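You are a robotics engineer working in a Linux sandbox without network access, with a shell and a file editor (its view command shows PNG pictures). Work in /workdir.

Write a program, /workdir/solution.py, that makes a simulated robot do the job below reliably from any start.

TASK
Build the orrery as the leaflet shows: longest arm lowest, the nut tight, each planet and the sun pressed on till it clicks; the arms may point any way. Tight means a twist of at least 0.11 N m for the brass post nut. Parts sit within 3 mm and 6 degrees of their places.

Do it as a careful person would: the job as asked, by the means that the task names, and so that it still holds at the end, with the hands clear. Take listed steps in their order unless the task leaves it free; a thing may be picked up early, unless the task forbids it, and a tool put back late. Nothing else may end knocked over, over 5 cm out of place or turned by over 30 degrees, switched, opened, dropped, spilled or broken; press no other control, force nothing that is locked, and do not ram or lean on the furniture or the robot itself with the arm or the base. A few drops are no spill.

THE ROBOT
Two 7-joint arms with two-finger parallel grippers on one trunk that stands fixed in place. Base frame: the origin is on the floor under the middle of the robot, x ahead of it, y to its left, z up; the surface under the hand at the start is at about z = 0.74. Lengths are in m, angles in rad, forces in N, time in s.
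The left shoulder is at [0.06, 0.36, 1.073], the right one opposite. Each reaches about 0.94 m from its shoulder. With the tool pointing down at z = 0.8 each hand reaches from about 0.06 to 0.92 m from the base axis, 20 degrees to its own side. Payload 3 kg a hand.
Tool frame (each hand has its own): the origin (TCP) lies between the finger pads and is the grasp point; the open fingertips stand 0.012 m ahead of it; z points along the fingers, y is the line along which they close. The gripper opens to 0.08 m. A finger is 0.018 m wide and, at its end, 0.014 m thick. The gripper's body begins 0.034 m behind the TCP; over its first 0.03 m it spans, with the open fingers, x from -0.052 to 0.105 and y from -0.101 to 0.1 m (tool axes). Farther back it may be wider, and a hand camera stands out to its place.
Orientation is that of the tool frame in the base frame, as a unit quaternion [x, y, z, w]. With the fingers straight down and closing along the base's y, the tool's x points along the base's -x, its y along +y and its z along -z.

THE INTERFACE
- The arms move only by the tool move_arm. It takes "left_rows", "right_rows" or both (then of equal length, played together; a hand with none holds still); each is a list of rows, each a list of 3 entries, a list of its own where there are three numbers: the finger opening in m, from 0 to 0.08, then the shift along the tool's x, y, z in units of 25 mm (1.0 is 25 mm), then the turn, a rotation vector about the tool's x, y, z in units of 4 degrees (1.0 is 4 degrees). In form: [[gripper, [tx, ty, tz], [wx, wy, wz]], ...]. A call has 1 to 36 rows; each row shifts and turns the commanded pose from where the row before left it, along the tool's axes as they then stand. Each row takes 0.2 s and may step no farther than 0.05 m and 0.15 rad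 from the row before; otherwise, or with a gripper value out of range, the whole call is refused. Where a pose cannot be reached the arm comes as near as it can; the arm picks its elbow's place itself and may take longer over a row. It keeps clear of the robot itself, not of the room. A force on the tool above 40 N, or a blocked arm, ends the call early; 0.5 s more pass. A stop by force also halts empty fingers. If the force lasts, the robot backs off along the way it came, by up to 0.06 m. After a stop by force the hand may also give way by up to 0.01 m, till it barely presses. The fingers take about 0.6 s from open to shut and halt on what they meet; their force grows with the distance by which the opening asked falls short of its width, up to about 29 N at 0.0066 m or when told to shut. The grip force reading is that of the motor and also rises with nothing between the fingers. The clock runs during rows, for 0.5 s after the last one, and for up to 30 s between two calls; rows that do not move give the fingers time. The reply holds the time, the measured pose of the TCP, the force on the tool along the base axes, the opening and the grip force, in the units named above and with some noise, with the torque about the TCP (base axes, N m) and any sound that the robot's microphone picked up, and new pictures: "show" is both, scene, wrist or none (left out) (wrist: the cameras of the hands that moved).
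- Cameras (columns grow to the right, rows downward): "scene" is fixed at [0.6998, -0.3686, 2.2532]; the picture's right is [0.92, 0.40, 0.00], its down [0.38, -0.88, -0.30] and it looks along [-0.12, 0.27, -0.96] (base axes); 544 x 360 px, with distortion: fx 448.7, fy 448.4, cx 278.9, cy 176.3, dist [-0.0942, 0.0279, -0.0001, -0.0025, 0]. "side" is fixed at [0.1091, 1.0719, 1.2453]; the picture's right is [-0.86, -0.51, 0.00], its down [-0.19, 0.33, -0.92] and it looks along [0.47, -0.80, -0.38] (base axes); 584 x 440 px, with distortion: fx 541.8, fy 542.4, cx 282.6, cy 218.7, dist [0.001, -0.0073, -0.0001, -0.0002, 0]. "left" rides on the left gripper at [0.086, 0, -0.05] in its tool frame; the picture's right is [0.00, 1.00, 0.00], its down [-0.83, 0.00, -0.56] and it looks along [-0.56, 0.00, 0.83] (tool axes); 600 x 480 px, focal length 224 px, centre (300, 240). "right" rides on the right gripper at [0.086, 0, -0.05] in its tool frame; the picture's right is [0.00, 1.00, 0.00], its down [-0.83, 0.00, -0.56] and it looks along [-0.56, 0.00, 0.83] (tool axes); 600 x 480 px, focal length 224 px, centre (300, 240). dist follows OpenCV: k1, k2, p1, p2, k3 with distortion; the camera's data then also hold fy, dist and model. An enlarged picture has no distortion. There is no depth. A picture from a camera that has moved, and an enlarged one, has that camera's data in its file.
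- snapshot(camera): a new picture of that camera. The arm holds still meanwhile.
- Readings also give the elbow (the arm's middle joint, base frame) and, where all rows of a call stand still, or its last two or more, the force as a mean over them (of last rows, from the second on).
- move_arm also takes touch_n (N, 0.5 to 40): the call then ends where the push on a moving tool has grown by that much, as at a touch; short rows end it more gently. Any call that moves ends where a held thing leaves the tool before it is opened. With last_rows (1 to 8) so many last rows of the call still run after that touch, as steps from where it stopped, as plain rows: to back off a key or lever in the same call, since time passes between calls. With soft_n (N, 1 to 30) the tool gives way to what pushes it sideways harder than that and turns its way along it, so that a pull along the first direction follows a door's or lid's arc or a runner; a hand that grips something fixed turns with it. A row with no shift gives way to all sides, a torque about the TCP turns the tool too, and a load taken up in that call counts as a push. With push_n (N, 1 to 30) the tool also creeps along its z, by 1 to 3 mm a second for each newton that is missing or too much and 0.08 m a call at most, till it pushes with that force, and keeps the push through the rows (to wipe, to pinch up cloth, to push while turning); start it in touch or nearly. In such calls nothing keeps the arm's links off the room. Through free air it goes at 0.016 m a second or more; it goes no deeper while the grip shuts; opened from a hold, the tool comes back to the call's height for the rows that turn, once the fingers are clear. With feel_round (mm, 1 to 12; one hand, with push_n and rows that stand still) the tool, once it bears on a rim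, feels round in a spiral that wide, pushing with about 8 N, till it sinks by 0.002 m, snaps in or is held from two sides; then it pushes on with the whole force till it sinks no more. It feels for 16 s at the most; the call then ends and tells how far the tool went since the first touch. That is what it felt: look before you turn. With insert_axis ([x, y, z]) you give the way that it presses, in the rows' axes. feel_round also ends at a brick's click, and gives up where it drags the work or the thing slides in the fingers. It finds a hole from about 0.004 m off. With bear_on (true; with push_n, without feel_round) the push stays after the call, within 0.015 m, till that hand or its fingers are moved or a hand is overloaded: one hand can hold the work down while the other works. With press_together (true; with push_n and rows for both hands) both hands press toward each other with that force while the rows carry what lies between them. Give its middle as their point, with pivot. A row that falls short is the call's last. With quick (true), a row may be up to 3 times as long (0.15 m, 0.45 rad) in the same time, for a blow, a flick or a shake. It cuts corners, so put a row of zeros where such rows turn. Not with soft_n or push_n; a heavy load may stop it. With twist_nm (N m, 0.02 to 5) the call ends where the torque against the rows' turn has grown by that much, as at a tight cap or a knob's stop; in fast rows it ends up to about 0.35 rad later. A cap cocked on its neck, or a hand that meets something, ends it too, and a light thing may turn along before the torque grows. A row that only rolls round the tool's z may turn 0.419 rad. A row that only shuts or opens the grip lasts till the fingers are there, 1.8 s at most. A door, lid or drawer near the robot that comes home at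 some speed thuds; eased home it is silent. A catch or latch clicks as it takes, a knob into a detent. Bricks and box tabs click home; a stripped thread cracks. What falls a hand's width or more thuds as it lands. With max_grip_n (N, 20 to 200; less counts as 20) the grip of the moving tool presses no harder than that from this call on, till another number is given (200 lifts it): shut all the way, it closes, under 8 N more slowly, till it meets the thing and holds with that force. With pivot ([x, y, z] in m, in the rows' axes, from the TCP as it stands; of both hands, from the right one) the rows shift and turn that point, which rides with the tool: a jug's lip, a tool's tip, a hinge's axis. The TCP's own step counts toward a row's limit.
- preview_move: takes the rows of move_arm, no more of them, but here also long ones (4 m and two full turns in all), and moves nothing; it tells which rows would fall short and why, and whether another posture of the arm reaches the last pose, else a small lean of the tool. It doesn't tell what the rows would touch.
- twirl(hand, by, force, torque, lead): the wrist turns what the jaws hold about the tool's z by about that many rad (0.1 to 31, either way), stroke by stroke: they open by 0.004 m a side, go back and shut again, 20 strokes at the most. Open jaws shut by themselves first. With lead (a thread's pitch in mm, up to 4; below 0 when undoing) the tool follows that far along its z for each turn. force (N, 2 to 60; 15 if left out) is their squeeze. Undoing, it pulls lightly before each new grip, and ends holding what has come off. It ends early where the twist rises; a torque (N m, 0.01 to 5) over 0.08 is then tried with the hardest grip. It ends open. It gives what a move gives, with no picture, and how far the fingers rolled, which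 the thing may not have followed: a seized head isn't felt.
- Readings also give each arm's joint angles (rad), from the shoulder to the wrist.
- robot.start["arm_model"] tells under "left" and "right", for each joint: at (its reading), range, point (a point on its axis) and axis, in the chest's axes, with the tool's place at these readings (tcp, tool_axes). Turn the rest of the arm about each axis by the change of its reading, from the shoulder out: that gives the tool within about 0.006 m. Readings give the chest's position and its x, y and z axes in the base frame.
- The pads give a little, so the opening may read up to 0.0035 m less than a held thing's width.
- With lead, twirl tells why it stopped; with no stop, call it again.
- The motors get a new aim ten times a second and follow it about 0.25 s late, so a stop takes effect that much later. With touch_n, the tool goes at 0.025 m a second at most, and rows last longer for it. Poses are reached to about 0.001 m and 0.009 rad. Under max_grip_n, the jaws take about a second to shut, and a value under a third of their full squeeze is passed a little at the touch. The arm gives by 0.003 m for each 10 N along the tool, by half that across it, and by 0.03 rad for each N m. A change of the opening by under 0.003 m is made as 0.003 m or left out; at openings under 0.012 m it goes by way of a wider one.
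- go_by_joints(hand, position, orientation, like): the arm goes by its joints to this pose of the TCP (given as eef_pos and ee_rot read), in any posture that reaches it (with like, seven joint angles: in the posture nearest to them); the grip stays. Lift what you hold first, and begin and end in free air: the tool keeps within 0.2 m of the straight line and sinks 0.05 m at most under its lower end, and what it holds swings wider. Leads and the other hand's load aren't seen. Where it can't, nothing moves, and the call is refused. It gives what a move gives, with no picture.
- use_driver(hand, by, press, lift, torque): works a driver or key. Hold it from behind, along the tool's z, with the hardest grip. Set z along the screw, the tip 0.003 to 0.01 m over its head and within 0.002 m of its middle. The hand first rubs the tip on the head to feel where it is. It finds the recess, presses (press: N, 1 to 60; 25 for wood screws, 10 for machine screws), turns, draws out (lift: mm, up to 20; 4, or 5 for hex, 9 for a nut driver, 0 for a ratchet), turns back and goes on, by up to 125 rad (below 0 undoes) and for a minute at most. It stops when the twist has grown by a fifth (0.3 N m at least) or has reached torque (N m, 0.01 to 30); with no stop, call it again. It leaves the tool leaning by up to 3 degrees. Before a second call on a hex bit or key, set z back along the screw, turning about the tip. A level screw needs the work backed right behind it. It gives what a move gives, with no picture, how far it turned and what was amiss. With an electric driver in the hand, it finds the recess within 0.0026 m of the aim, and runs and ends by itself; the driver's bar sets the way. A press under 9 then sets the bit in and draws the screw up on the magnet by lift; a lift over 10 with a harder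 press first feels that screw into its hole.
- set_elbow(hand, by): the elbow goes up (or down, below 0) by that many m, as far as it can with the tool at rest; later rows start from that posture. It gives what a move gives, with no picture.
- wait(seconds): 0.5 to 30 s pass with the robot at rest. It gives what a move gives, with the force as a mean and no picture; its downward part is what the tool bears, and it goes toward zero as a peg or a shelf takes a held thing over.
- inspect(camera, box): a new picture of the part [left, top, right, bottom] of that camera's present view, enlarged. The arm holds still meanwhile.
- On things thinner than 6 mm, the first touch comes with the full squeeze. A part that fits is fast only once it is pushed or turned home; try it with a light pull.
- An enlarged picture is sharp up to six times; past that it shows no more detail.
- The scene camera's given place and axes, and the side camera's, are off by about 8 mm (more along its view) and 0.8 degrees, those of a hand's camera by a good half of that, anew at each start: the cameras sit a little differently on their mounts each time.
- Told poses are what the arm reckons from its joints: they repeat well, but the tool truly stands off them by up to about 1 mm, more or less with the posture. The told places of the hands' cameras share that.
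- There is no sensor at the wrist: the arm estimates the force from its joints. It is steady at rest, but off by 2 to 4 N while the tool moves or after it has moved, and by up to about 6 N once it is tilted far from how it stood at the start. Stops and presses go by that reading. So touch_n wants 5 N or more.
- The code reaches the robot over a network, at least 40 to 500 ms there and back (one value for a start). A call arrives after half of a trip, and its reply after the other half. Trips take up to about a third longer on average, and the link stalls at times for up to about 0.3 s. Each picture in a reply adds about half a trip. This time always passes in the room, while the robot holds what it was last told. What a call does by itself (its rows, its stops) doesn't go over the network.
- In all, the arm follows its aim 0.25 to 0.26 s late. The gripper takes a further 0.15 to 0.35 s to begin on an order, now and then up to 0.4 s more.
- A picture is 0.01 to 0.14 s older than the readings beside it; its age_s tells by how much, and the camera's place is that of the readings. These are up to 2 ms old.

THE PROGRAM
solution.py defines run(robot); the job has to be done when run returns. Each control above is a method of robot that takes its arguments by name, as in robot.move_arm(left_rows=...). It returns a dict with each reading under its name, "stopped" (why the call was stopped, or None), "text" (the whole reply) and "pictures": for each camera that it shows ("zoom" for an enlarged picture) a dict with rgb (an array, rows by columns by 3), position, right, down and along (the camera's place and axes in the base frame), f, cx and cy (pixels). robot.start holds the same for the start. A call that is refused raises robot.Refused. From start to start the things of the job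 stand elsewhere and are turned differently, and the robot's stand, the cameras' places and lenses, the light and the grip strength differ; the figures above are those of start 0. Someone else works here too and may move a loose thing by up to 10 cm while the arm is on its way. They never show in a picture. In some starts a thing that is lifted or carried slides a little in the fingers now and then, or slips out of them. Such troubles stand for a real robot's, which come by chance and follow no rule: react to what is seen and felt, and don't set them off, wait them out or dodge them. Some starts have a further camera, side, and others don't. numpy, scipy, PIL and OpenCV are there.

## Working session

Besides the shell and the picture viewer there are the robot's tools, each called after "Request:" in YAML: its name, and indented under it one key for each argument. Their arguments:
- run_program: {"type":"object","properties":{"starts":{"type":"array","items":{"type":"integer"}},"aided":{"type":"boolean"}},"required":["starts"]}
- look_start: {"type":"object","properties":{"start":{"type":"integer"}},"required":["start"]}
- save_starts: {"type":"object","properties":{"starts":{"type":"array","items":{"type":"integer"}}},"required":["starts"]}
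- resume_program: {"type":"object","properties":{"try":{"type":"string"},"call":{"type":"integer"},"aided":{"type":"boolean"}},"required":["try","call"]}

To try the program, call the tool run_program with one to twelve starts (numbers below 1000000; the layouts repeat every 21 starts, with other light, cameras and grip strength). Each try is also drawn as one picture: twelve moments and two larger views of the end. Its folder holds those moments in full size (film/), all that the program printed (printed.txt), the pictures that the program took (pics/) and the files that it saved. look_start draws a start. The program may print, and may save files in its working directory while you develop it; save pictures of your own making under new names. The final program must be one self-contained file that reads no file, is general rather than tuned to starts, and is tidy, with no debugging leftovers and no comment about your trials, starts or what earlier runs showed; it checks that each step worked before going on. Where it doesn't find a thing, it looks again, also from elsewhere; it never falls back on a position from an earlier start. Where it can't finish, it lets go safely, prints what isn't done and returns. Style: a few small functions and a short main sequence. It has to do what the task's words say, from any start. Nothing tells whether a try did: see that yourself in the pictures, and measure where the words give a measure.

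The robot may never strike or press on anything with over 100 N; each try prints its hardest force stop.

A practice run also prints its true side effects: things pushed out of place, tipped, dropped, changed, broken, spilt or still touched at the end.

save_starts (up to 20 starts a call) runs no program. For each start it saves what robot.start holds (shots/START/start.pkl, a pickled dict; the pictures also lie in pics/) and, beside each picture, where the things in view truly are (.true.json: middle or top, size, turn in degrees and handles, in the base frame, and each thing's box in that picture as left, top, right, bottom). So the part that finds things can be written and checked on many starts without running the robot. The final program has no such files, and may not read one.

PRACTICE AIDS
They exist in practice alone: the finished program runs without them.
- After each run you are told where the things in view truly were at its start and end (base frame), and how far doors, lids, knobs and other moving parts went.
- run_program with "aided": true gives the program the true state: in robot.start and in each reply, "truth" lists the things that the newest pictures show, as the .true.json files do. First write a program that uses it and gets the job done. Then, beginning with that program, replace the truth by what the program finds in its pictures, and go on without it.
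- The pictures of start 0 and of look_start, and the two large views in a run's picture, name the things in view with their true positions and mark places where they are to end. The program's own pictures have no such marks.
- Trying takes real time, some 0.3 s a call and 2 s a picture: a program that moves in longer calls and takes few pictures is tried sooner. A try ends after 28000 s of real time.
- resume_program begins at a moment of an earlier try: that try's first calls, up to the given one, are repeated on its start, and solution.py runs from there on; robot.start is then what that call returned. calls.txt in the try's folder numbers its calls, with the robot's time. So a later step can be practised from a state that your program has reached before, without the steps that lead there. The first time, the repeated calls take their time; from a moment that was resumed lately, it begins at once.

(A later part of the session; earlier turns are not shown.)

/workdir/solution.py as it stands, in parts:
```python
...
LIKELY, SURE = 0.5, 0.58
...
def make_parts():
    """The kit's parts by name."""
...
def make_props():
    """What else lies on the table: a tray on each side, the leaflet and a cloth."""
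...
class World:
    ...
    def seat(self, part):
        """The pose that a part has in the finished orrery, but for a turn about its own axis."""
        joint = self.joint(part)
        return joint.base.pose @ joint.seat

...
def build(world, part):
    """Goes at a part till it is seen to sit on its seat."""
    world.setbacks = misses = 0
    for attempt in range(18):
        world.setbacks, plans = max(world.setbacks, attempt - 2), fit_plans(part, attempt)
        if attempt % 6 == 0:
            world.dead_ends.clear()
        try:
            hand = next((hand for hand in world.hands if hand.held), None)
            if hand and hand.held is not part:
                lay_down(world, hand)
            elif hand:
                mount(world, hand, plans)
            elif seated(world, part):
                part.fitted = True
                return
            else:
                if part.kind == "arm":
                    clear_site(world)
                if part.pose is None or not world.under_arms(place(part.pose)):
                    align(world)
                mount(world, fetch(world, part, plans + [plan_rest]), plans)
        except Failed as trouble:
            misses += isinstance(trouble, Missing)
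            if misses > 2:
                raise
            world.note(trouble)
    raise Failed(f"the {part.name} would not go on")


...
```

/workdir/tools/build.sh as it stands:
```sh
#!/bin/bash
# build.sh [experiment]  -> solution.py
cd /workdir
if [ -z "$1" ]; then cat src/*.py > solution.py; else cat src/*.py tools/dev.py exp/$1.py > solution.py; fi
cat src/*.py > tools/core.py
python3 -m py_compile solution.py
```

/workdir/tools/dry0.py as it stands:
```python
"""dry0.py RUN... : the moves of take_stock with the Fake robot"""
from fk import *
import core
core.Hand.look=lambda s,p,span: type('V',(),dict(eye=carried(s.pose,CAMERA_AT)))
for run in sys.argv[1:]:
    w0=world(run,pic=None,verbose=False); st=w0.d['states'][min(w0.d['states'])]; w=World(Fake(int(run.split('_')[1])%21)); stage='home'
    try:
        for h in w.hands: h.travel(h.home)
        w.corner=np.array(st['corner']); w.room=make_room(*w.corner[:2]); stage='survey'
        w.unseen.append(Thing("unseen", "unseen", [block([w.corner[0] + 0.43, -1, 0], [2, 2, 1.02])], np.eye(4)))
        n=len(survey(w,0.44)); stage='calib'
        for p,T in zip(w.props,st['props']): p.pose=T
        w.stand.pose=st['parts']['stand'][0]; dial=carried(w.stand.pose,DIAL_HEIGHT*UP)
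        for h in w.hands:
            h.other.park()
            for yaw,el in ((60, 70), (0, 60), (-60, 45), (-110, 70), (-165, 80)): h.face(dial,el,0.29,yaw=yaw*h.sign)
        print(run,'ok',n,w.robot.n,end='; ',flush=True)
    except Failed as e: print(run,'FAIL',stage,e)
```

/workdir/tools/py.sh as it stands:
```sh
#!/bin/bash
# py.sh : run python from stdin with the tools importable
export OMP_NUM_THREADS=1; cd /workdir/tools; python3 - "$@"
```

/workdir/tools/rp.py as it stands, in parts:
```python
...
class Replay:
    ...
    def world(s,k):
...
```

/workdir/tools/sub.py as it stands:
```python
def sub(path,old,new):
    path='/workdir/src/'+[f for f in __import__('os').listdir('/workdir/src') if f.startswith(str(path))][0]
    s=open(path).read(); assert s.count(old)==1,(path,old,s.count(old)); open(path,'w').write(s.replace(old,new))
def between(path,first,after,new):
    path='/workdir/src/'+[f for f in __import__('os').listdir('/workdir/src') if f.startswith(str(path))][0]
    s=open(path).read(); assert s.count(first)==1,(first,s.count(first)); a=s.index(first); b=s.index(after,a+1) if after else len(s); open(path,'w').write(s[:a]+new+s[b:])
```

```bash
cd /workdir; cat exp/full.py; cat tools/dev.py
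```

```text
def save_state(w):
    return dict(parts={n:(p.pose,p.fitted) for n,p in w.parts.items()},props=[p.pose for p in w.props],corner=w.corner,mount={h.side:h.mount for h in w.hands},cast={h.side:h.cast for h in w.hands})
def load_state(w,d):
    for n,(T,f) in d['parts'].items(): w.parts[n].pose=None if T is None else np.array(T); w.parts[n].fitted=f
    for p,T in zip(w.props,d['props']): p.pose=None if T is None else np.array(T)
    w.corner=np.array(d['corner']); w.room=make_room(*w.corner[:2]); w.unseen=[]
    for h in w.hands: h.mount,h.cast=np.array(d['mount'][h.side]),np.array(d['cast'][h.side])
STATE=None; STEPS=ORDER; BASE=0; EACH=480; AFTER=0
LAST={}
def spy(name,tell):
    f=globals()[name]
    def g(*a,**k):
        r=f(*a,**k); tell(r,*a,**k); return r
    globals()[name]=g
def mm(v,n=1): return np.round(1000*np.asarray(v),n)
def tell_watch(r,w,h,afresh=False):
    _,m,l=offset(w,h.held); print('miss' if not afresh else 'miss*',mm(m-w.joint(h.held).depth*UP,2),round(l,1),'w%.2f'%LAST['match'],mm(w.skew) if afresh else '')
def tell_seat(r,w,p):
    _,m,l=offset(w,p); print('seated','%.4f'%r,mm(m),round(l,1),'w%.2f'%LAST['match'])
spy('refine',lambda r,*a,**k:LAST.update(match=r[1])); spy('search',lambda r,*a,**k:LAST.update(mark=r[1]))
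spy('find_both',lambda r,*a:print('base %.2f'%r)); spy('watch',tell_watch); spy('height_over_seat',tell_seat)
spy('find_held',lambda r,p,*a:print('held',round(angle(axis(r),axis(p.pose)),1),mm(place(r)-place(p.pose))))
spy('look_closely',lambda r,w,p:print('close',p.name,r,'%.2f'%LAST['mark'],np.round(place(p.pose),3),round(angle(axis(p.pose),UP))))
spy('review',lambda r,w:print('dial',np.round(place(w.stand.pose)[:2],4),[round(heading(p.pose[:3,0])) for p in w.parts.values() if p.kind=='arm' and p.fitted]))
spy('find_hole',lambda r,*a:print('hole',r is not None)); spy('lay_down',lambda r,*a:print('LAID'))
spy('swivel',lambda r,w,a,by:print('SWIVELLED',a.name,round(by),r))
spy('nudge',lambda r,w,p:print('NUDGED',p.name))
_put_on=put_on
def put_on(w,h,goal,hold):
    if h.held.kind=='planet' and hold is None: print('SOLO')
    return _put_on(w,h,goal,hold)
#CONFIG
def go(robot):
    w=World(robot); robot.n=BASE; states={}; looks={}
    look=Hand.look
    def keep(h,point,span):
        v=look(h,point,span); looks[robot.pic]=dict(side=h.side,own=(h.joints,h.width),other=(h.other.joints,h.other.width),depth=v.f/v.scale,point=point,state=save_state(w),held=[(k.side,k.held.name,k.grasp) for k in w.hands if k.held]); return v
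    Hand.look=keep
    try:
        if STATE: load_state(w,STATE)
        else: prepare(w); print('STOCK missing',[n for n,p in w.parts.items() if p.pose is None])
        for name in STEPS:
            if w.parts[name].fitted: continue
            states[robot.n]=save_state(w); print('STEP',name,'at call',robot.n); robot.limit=robot.n+EACH+150*(name==ORDER[0])
            build(w,w.parts[name])
        states[robot.n]=save_state(w); print('DONE at call',robot.n); robot.limit=1e9
        if AFTER:
            robot.limit=robot.n+300; w.setbacks=0; by=(1 if place(w.stand.pose)[0]*1000%2<1 else -1)*45
            print('STEP swiveltest at call',robot.n,by)
            swivel(w,w.parts[ORDER[0]],by) or swivel(w,w.parts[ORDER[0]],-by); states[robot.n]=save_state(w); align(w); states[robot.n]=save_state(w)
            inner=w.parts[['mars arm','earth arm','venus arm','jupiter arm','saturn arm'][int(place(w.stand.pose)[1]*1000)%5]]; print('INNER',inner.name)
            swivel(w,inner,15) or swivel(w,inner,-15); states[robot.n]=save_state(w); w.setbacks=2; align(w); states[robot.n]=save_state(w); print('TESTED at call',robot.n)
        robot.limit=1e9; withdraw(w)
    finally:
        import resource; print('RSS',resource.getrusage(0).ru_maxrss//1024,'CPU',round(_time.process_time()))
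        pickle.dump(dict(states=states,looks=looks,start={k:v for k,v in robot.start.items() if k!='pictures'},truth=robot.truth),open('log.pkl','wb'))


# ================= development harness (not part of the final program)
import pickle, time as _time
np.set_printoptions(precision=4, suppress=True, linewidth=170)
class Budget(BaseException): pass
class Spy:
    def __init__(s, robot):
        s._r = robot; s.n = 0; s.limit = 1e9; s.pic = 0; s.start = robot.start; s.Refused = robot.Refused; s.truth = {t['name']: t for t in robot.start.get('truth') or []}; s.t = robot.start['t']; s.cpu = _time.process_time()
    def __getattr__(s, name):
        f = getattr(s._r, name)
        def call(**kw):
            cpu = _time.process_time() - s.cpu; cpu = f'cpu{cpu:.0f}' if cpu > 2 else ''
            s.n += 1
            if s.n > s.limit: raise Budget()
            try: r = f(**kw)
            except s.Refused as e: print(f'#{s.n} REFUSED', name, e, np.round(kw.get('position', 0), 3), np.round(kw.get('like', 0), 2)); raise
            finally: s.cpu = _time.process_time()
            s.t = r.get('t', s.t); s.last = r
            for t in r.get('truth') or []: s.truth[t['name']] = t
            extra = [l for l in r['text'].split('\n') if not l.startswith(('t:', 'left_', 'right_', 'chest', 'left joints', 'right joints', 'truth', 'stops so far')) and 'times; it has' not in l and l.strip()]
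            opts = {k: v for k, v in kw.items() if k not in ('hand', 'position', 'orientation', 'like', 'left_rows', 'right_rows')}
            if name in ('inspect', 'snapshot'):
                s.pic += 1; print(f'#{s.n} pic{s.pic}', kw['camera'], cpu, extra or '')
            elif 'left_eef_pos' in r:
                h = kw.get('hand') or ('left' if 'left_rows' in kw else 'right'); R = Rotation.from_quat(r[h + '_ee_rot']).as_matrix()
                yp = f"y{heading(np.cross(R[:, 1], UP)):.0f} p{np.degrees(np.arctan2(-R[2, 0], -R[2, 2])):.0f}"
                print(f'#{s.n} t={s.t:.0f}', h[0].upper(), name[:4], opts or '', r[h + '_eef_pos'], yp, 'F', np.round(r[h + '_contact_force']).astype(int).tolist(), 'w', r[h + '_gripper_width'], cpu, extra or '')
            else: print(f'#{s.n}', name, opts, extra)
            return r
        return call
    def true(s, name):
        return next(t for n, t in s.truth.items() if name in n)
def quiet(): print(' ' * 2100)
def run(robot):
    try: go(Spy(robot))
    except (Failed, robot.Refused, Budget) as e: print('FAILED', repr(e))
    except Exception:
        import traceback; print('CRASH', traceback.format_exc()[-900:])
    finally: quiet()
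```

```bash
cd /workdir; grep -n "def call" -A28 src/30_hand.py; sed -n 14,58p src/50_world.py; sed -n 12,45p src/10_geometry.py; for d in runs/066_* runs/067_*; do python3 - $d <<'E'
import re,sys
t=0;last=0;name=None;out=[]
for l in open(sys.argv[1]+'/printed.txt'):
    m=re.match(r'#\d+ t=(\d+)',l)
    if m:t=int(m[1])
    if l.startswith(('STEP','DONE')):
        if name: out.append((t-last,name))
        name=l[5:].split(' at')[0]; last=t
print(sys.argv[1],t,sorted(out)[-2:])
E
done
```

```text
78:    def call(self, control, **arguments):
79-        """Works one of the robot's controls for this hand; tells why it stopped early, if it did."""
80-        try:
81-            reply = getattr(self.robot, control)(**arguments)
82-        except self.robot.Refused as refusal:
83-            self.aim = self.pose
84-            raise NoWay(f"the {self.side} arm: {refusal}") from None
85-        self.world.told += reply["text"]
86-        for hand in (self, self.other):
87-            hand.read(reply)
88-        if reply["stopped"] or norm(place(self.aim) - place(self.pose)) > 0.02:
89-            self.aim = self.pose
90-        for hand in (self, self.other):
91-            if hand.held and (hand.width < 0.002 or hand is self and "left the tool" in (reply["stopped"] or "")):
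92-                part, hand.held, hand.opening = hand.held, None, 0.03
93-                raise Dropped(f"the {part.name} has left the fingers")
94-        return reply["stopped"]
95-
96-    def body(self, q=None, opening=None):
97-        """The arm and its gripper as things to keep clear of."""
98-        beads, T = self.linkage.beads((self.joints if q is None else q)[None])
99-        base = [ball(self.linkage.points[0] - depth * UP, 0.1) for depth in (0, 0.12, 0.24)]
100-        return [Thing("arm", "robot", [ball(b[:3], b[3]) for b in beads[0]] + base, np.eye(4)),
101-                gripper(self.width if opening is None else opening).at(T[0])]
102-
103-    def obstacles(self):
104-        return self.world.things(self.held) + self.other.body()
105-
106-    def check(self, poses, opening, things, load=None):

    def __init__(self, robot):
        self.robot, self.parts, self.props = robot, make_parts(), make_props()
        self.hands = self.left, self.right = Hand(robot, "left", self), Hand(robot, "right", self)
        self.left.other, self.right.other = self.right, self.left
        self.stand, self.corner, self.anchor, self.skew = self.parts["stand"], None, None, np.zeros(3)
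        self.room = make_room(0.28, place(self.right.pose)[1] - 0.105)
        self.unseen = [Thing("unseen", "unseen", [block([0.2, -1, 0], [2, 2, 0.90])], np.eye(4))]
        self.random, self.setbacks, self.dead_ends, self.told = np.random.default_rng(0), 0, [], ""

    def things(self, *but):
        return [t for t in [self.room, *self.unseen, *self.props, *self.parts.values()] if t.pose is not None and t not in but]

    def loose(self):
        return [self.parts[name] for name in ORDER if not self.parts[name].fitted]

    def covers(self, *shown):
        """The other parts, which may hide these in a picture; of the stand, only its post."""
        post = Thing("post", "stand", self.stand.solids[1:], self.stand.pose)
        parts = [part for part in self.parts.values() if part.pose is not None and part not in shown]
        return [post if part is self.stand else part for part in parts]

    def floor(self, points):
        """The height of the table, a tray, the leaflet's plate or the dial under these points."""
        heights, low = np.full(points.shape[:-1], TABLE_Z), points * [1, 1, 0] + (TABLE_Z + 0.002) * UP
        for thing in (t for t in self.things() if t.kind in ("tray", "leaflet", "stand")):
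            heights[thing.solids[0].gap(carried(inv(thing.pose), low)) < 0] = TABLE_Z + 2 * thing.solids[0].half[2]
        return heights

    def note(self, trouble):
        print(f"Trying again: {trouble}.")
        self.setbacks += 1

    def jitter(self, count):
        """Chance costs that make a step's repeat differ from the attempt that failed."""
        return 0.6 * min(self.setbacks, 4) * self.random.random(count)

    def eased(self, mark):
        """A mark that a match has to reach, lower after each setback."""
        return mark * (1 - 0.06 * min(self.setbacks, 4))

    def nearest_hands(self, point):
        return sorted(self.hands, key=lambda hand: norm(point - hand.linkage.points[0]))

    def joint(self, part):

UP = np.array([0.0, 0.0, 1.0])
TOOL_DOWN = np.diag([-1.0, 1.0, -1.0])
CAMERA_AT = np.array([0.086, 0.0, -0.05])
CAMERA_AXES = np.array([[0.0, -0.8269, -0.5623], [1.0, 0.0, 0.0], [0.0, -0.5623, 0.8269]])
YAWS = np.arange(-180, 180, 15)

TABLE_Z, TRAY_Z = 0.740, 0.749
DIAL_HEIGHT, DIAL_RINGS = 0.019, (0.0647, 0.0446)
COLLAR_HEIGHT, SHOULDER_HEIGHT, POST_HEIGHT = 0.040, 0.129, 0.141
HUB_HEIGHT, SOCKET_HEIGHT, PEG_LENGTH, PIN_LENGTH = 0.011, 0.012, 0.011, 0.0075
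NUT_HEIGHT, NUT_PIN_HEIGHT, SUN_RADIUS, SUN_FLAT = 0.030, 0.0405, 0.020, 0.0192
LIKELY, SURE = 0.5, 0.58
TORQUE, DROOP, GIVE = 0.2, 2.6, 0.00015
HOVER, LEAD_IN, SKIM, RETREAT, RELEASE, ROD_OPENING = 0.06, 0.022, 0.01, 0.045, 0.009, 0.015
# how far the tool is to lean from a part's own axis, so that the hand's camera sees it go on
LEANS = {"arm": 0, "nut": 35, "sun": 20, "planet": 34, "ring": 10}

# the arm's colour, length and height, the ball's colours and radius, and the way the arm is to point
PLANETS = {"neptune": ("blue", 0.223, 0.118, "blue", 0.0105, 180),
           "uranus": ("teal", 0.199, 0.107, "teal", 0.011, -150),
           "saturn": ("yellow", 0.164, 0.094, "yellow", 0.013, 150),
           "jupiter": ("brown", 0.124, 0.080, "brown cream", 0.016, -150),
           "mars": ("red", 0.098, 0.077, "red", 0.0075, 150),
           "earth": ("green", 0.078, 0.064, "sea shoal shore land", 0.0095, -150),
           "venus": ("white", 0.058, 0.053, "white", 0.009, 0),
           "mercury": ("grey", 0.040, 0.044, "grey", 0.007, 150)}
ORDER = [name + " arm" for name in PLANETS] + ["nut", "sun", *list(PLANETS)[4:], *list(PLANETS)[:4], "ring"]

# logarithms of red over green, of blue over green and of the lightness, against the table's; the lightness's spread
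COLOURS = {"table": (0, 0, 0, 0.4), "wood": (0.25, -0.35, 0, 0.4), "paper": (0.06, -0.05, 0.35, 0.25),
           "cloth": (-0.35, 0.41, -0.5, 0.5), "navy": (-0.11, 0.35, -0.9, 0.5), "brass": (0.27, -0.93, -0.2, 0.8),
           "blue": (-0.26, 0.77, -0.45, 0.6), "teal": (-0.7, -0.02, -0.1, 0.5), "yellow": (0.21, -0.78, 0, 0.5),
           "brown": (0.41, -0.43, -0.3, 0.35), "red": (0.8, -0.2, -0.4, 0.5), "green": (-0.72, -0.52, -0.35, 0.5),
runs/066_start126 2510 [(197, 'neptune arm'), (260, 'nut')]
runs/066_start127 2586 [(240, 'mars'), (303, 'nut')]
runs/066_start128 2437 [(163, 'saturn arm'), (353, 'nut')]
runs/066_start132 2334 [(179, 'jupiter'), (235, 'nut')]
runs/066_start133 2949 [(336, 'nut'), (342, 'neptune arm')]
runs/066_start137 2409 [(192, 'neptune arm'), (356, 'nut')]
runs/066_start139 3230 [(303, 'saturn'), (500, 'jupiter')]
runs/066_start141 1934 [(236, 'earth'), (261, 'nut')]
runs/066_start143 2289 [(200, 'neptune arm'), (330, 'nut')]
runs/066_start144 2831 [(196, 'neptune arm'), (340, 'nut')]
runs/066_start145 3141 [(278, 'nut'), (466, 'jupiter')]
runs/066_start146 2905 [(268, 'neptune arm'), (419, 'nut')]
runs/067_start150 2292 [(135, 'neptune arm'), (254, 'nut')]
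runs/067_start151 3031 [(359, 'jupiter'), (404, 'nut')]
runs/067_start152 2607 [(178, 'mars'), (385, 'nut')]
runs/067_start155 2523 [(235, 'jupiter'), (254, 'nut')]
runs/067_start156 2736 [(293, 'neptune'), (323, 'nut')]
runs/067_start157 2706 [(240, 'neptune'), (334, 'nut')]
runs/067_start159 2880 [(194, 'mars'), (274, 'nut')]
runs/067_start160 2567 [(244, 'saturn'), (275, 'nut')]
runs/067_start161 2960 [(291, 'neptune arm'), (310, 'nut')]
runs/067_start162 2651 [(192, 'mercury'), (260, 'nut')]
runs/067_start163 2740 [(241, 'mercury arm'), (366, 'nut')]
runs/067_start166 3112 [(232, 'uranus'), (263, 'nut')]
```

```bash
cd /workdir; grep -n "def read" -B14 -A8 src/30_hand.py
```

```text
56-class Hand:
57-    """One arm with its gripper and its camera."""
58-
59-    def __init__(self, robot, side, world):
60-        self.robot, self.side, self.world = robot, side, world
61-        self.sign = 1 if side == "left" else -1
62-        self.linkage = Linkage(robot.start, side)
63-        self.home = pose([0.34, 0.38 * self.sign, 1.12], tool(0))
64-        self.mount, self.cast = np.zeros(6), np.zeros(2)
65-        self.other = self.held = self.grasp = None
66-        self.read(robot.start)
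67-        self.aim, self.opening = self.pose, min(self.width, 0.08)
68-        self.parked = self.body(self.linkage.solve(self.home[None])[0][0])
69-
70:    def read(self, reply):
71-        self.pose = pose(reply[self.side + "_eef_pos"], Rotation.from_quat(reply[self.side + "_ee_rot"]).as_matrix())
72-        self.width = reply[self.side + "_gripper_width"]
73-        self.joints = np.array(reply[self.side + "_joint angles"])
74-        self.force = np.array(reply[self.side + "_contact_force"])
75-        if self.held:
76-            self.held.pose = self.pose @ self.grasp
77-
78-    def call(self, control, **arguments):
```

```bash
cd /workdir; tools/py.sh <<'E'
from sub import *
sub(30,'''        self.world.told += reply["text"]
''','''        self.world.told += reply["text"]
        self.world.time = reply.get("t", self.world.time)
''')
sub(50,'''        self.robot, self.parts, self.props = robot, make_parts(), make_props()
''','''        self.robot, self.parts, self.props, self.time = robot, make_parts(), make_props(), robot.start["t"]
''')
sub(10,'''LIKELY, SURE = 0.5, 0.58
''','''LIKELY, SURE, PATIENCE = 0.5, 0.58, 1200
''')
sub(90,'''    """Goes at a part till it is seen to sit on its seat."""
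    world.setbacks = misses = 0
''','''    """Goes at a part till it is seen to sit on its seat, or till the attempts or the time for it are used up."""
    world.setbacks, misses, end = 0, 0, world.time + PATIENCE
''')
sub(90,'''            if misses > 2:
''','''            if misses > 2 or world.time > end:
''')
E
tools/build.sh; grep -n "\.time\b" solution.py; cd tools; timeout 100 python3 dry0.py 66_139 | tail -3; cd ..; grep -c "Spy\|pickle" solution.py; tail -12 solution.py; rm -rf /tmp/src_068; cp -r src /tmp/src_068; mkdir -p old_src/068; cp src/*.py old_src/068
```

```text
591:        self.world.time = reply.get("t", self.world.time)
1159:        self.robot, self.parts, self.props, self.time = robot, make_parts(), make_props(), robot.start["t"]
2136:    world.setbacks, misses, end = 0, 0, world.time + PATIENCE
2158:            if misses > 2 or world.time > end:
66_139 ok 12 51; 0


def run(robot):
    world = World(robot)
    try:
        prepare(world)
        for name in ORDER:
            build(world, world.parts[name])
        print("The orrery is built.")
    except Exception as trouble:
        print(f"Stopped: {trouble}. Not done: {', '.join(name for name in ORDER if not world.parts[name].fitted)}.")
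    withdraw(world)
```

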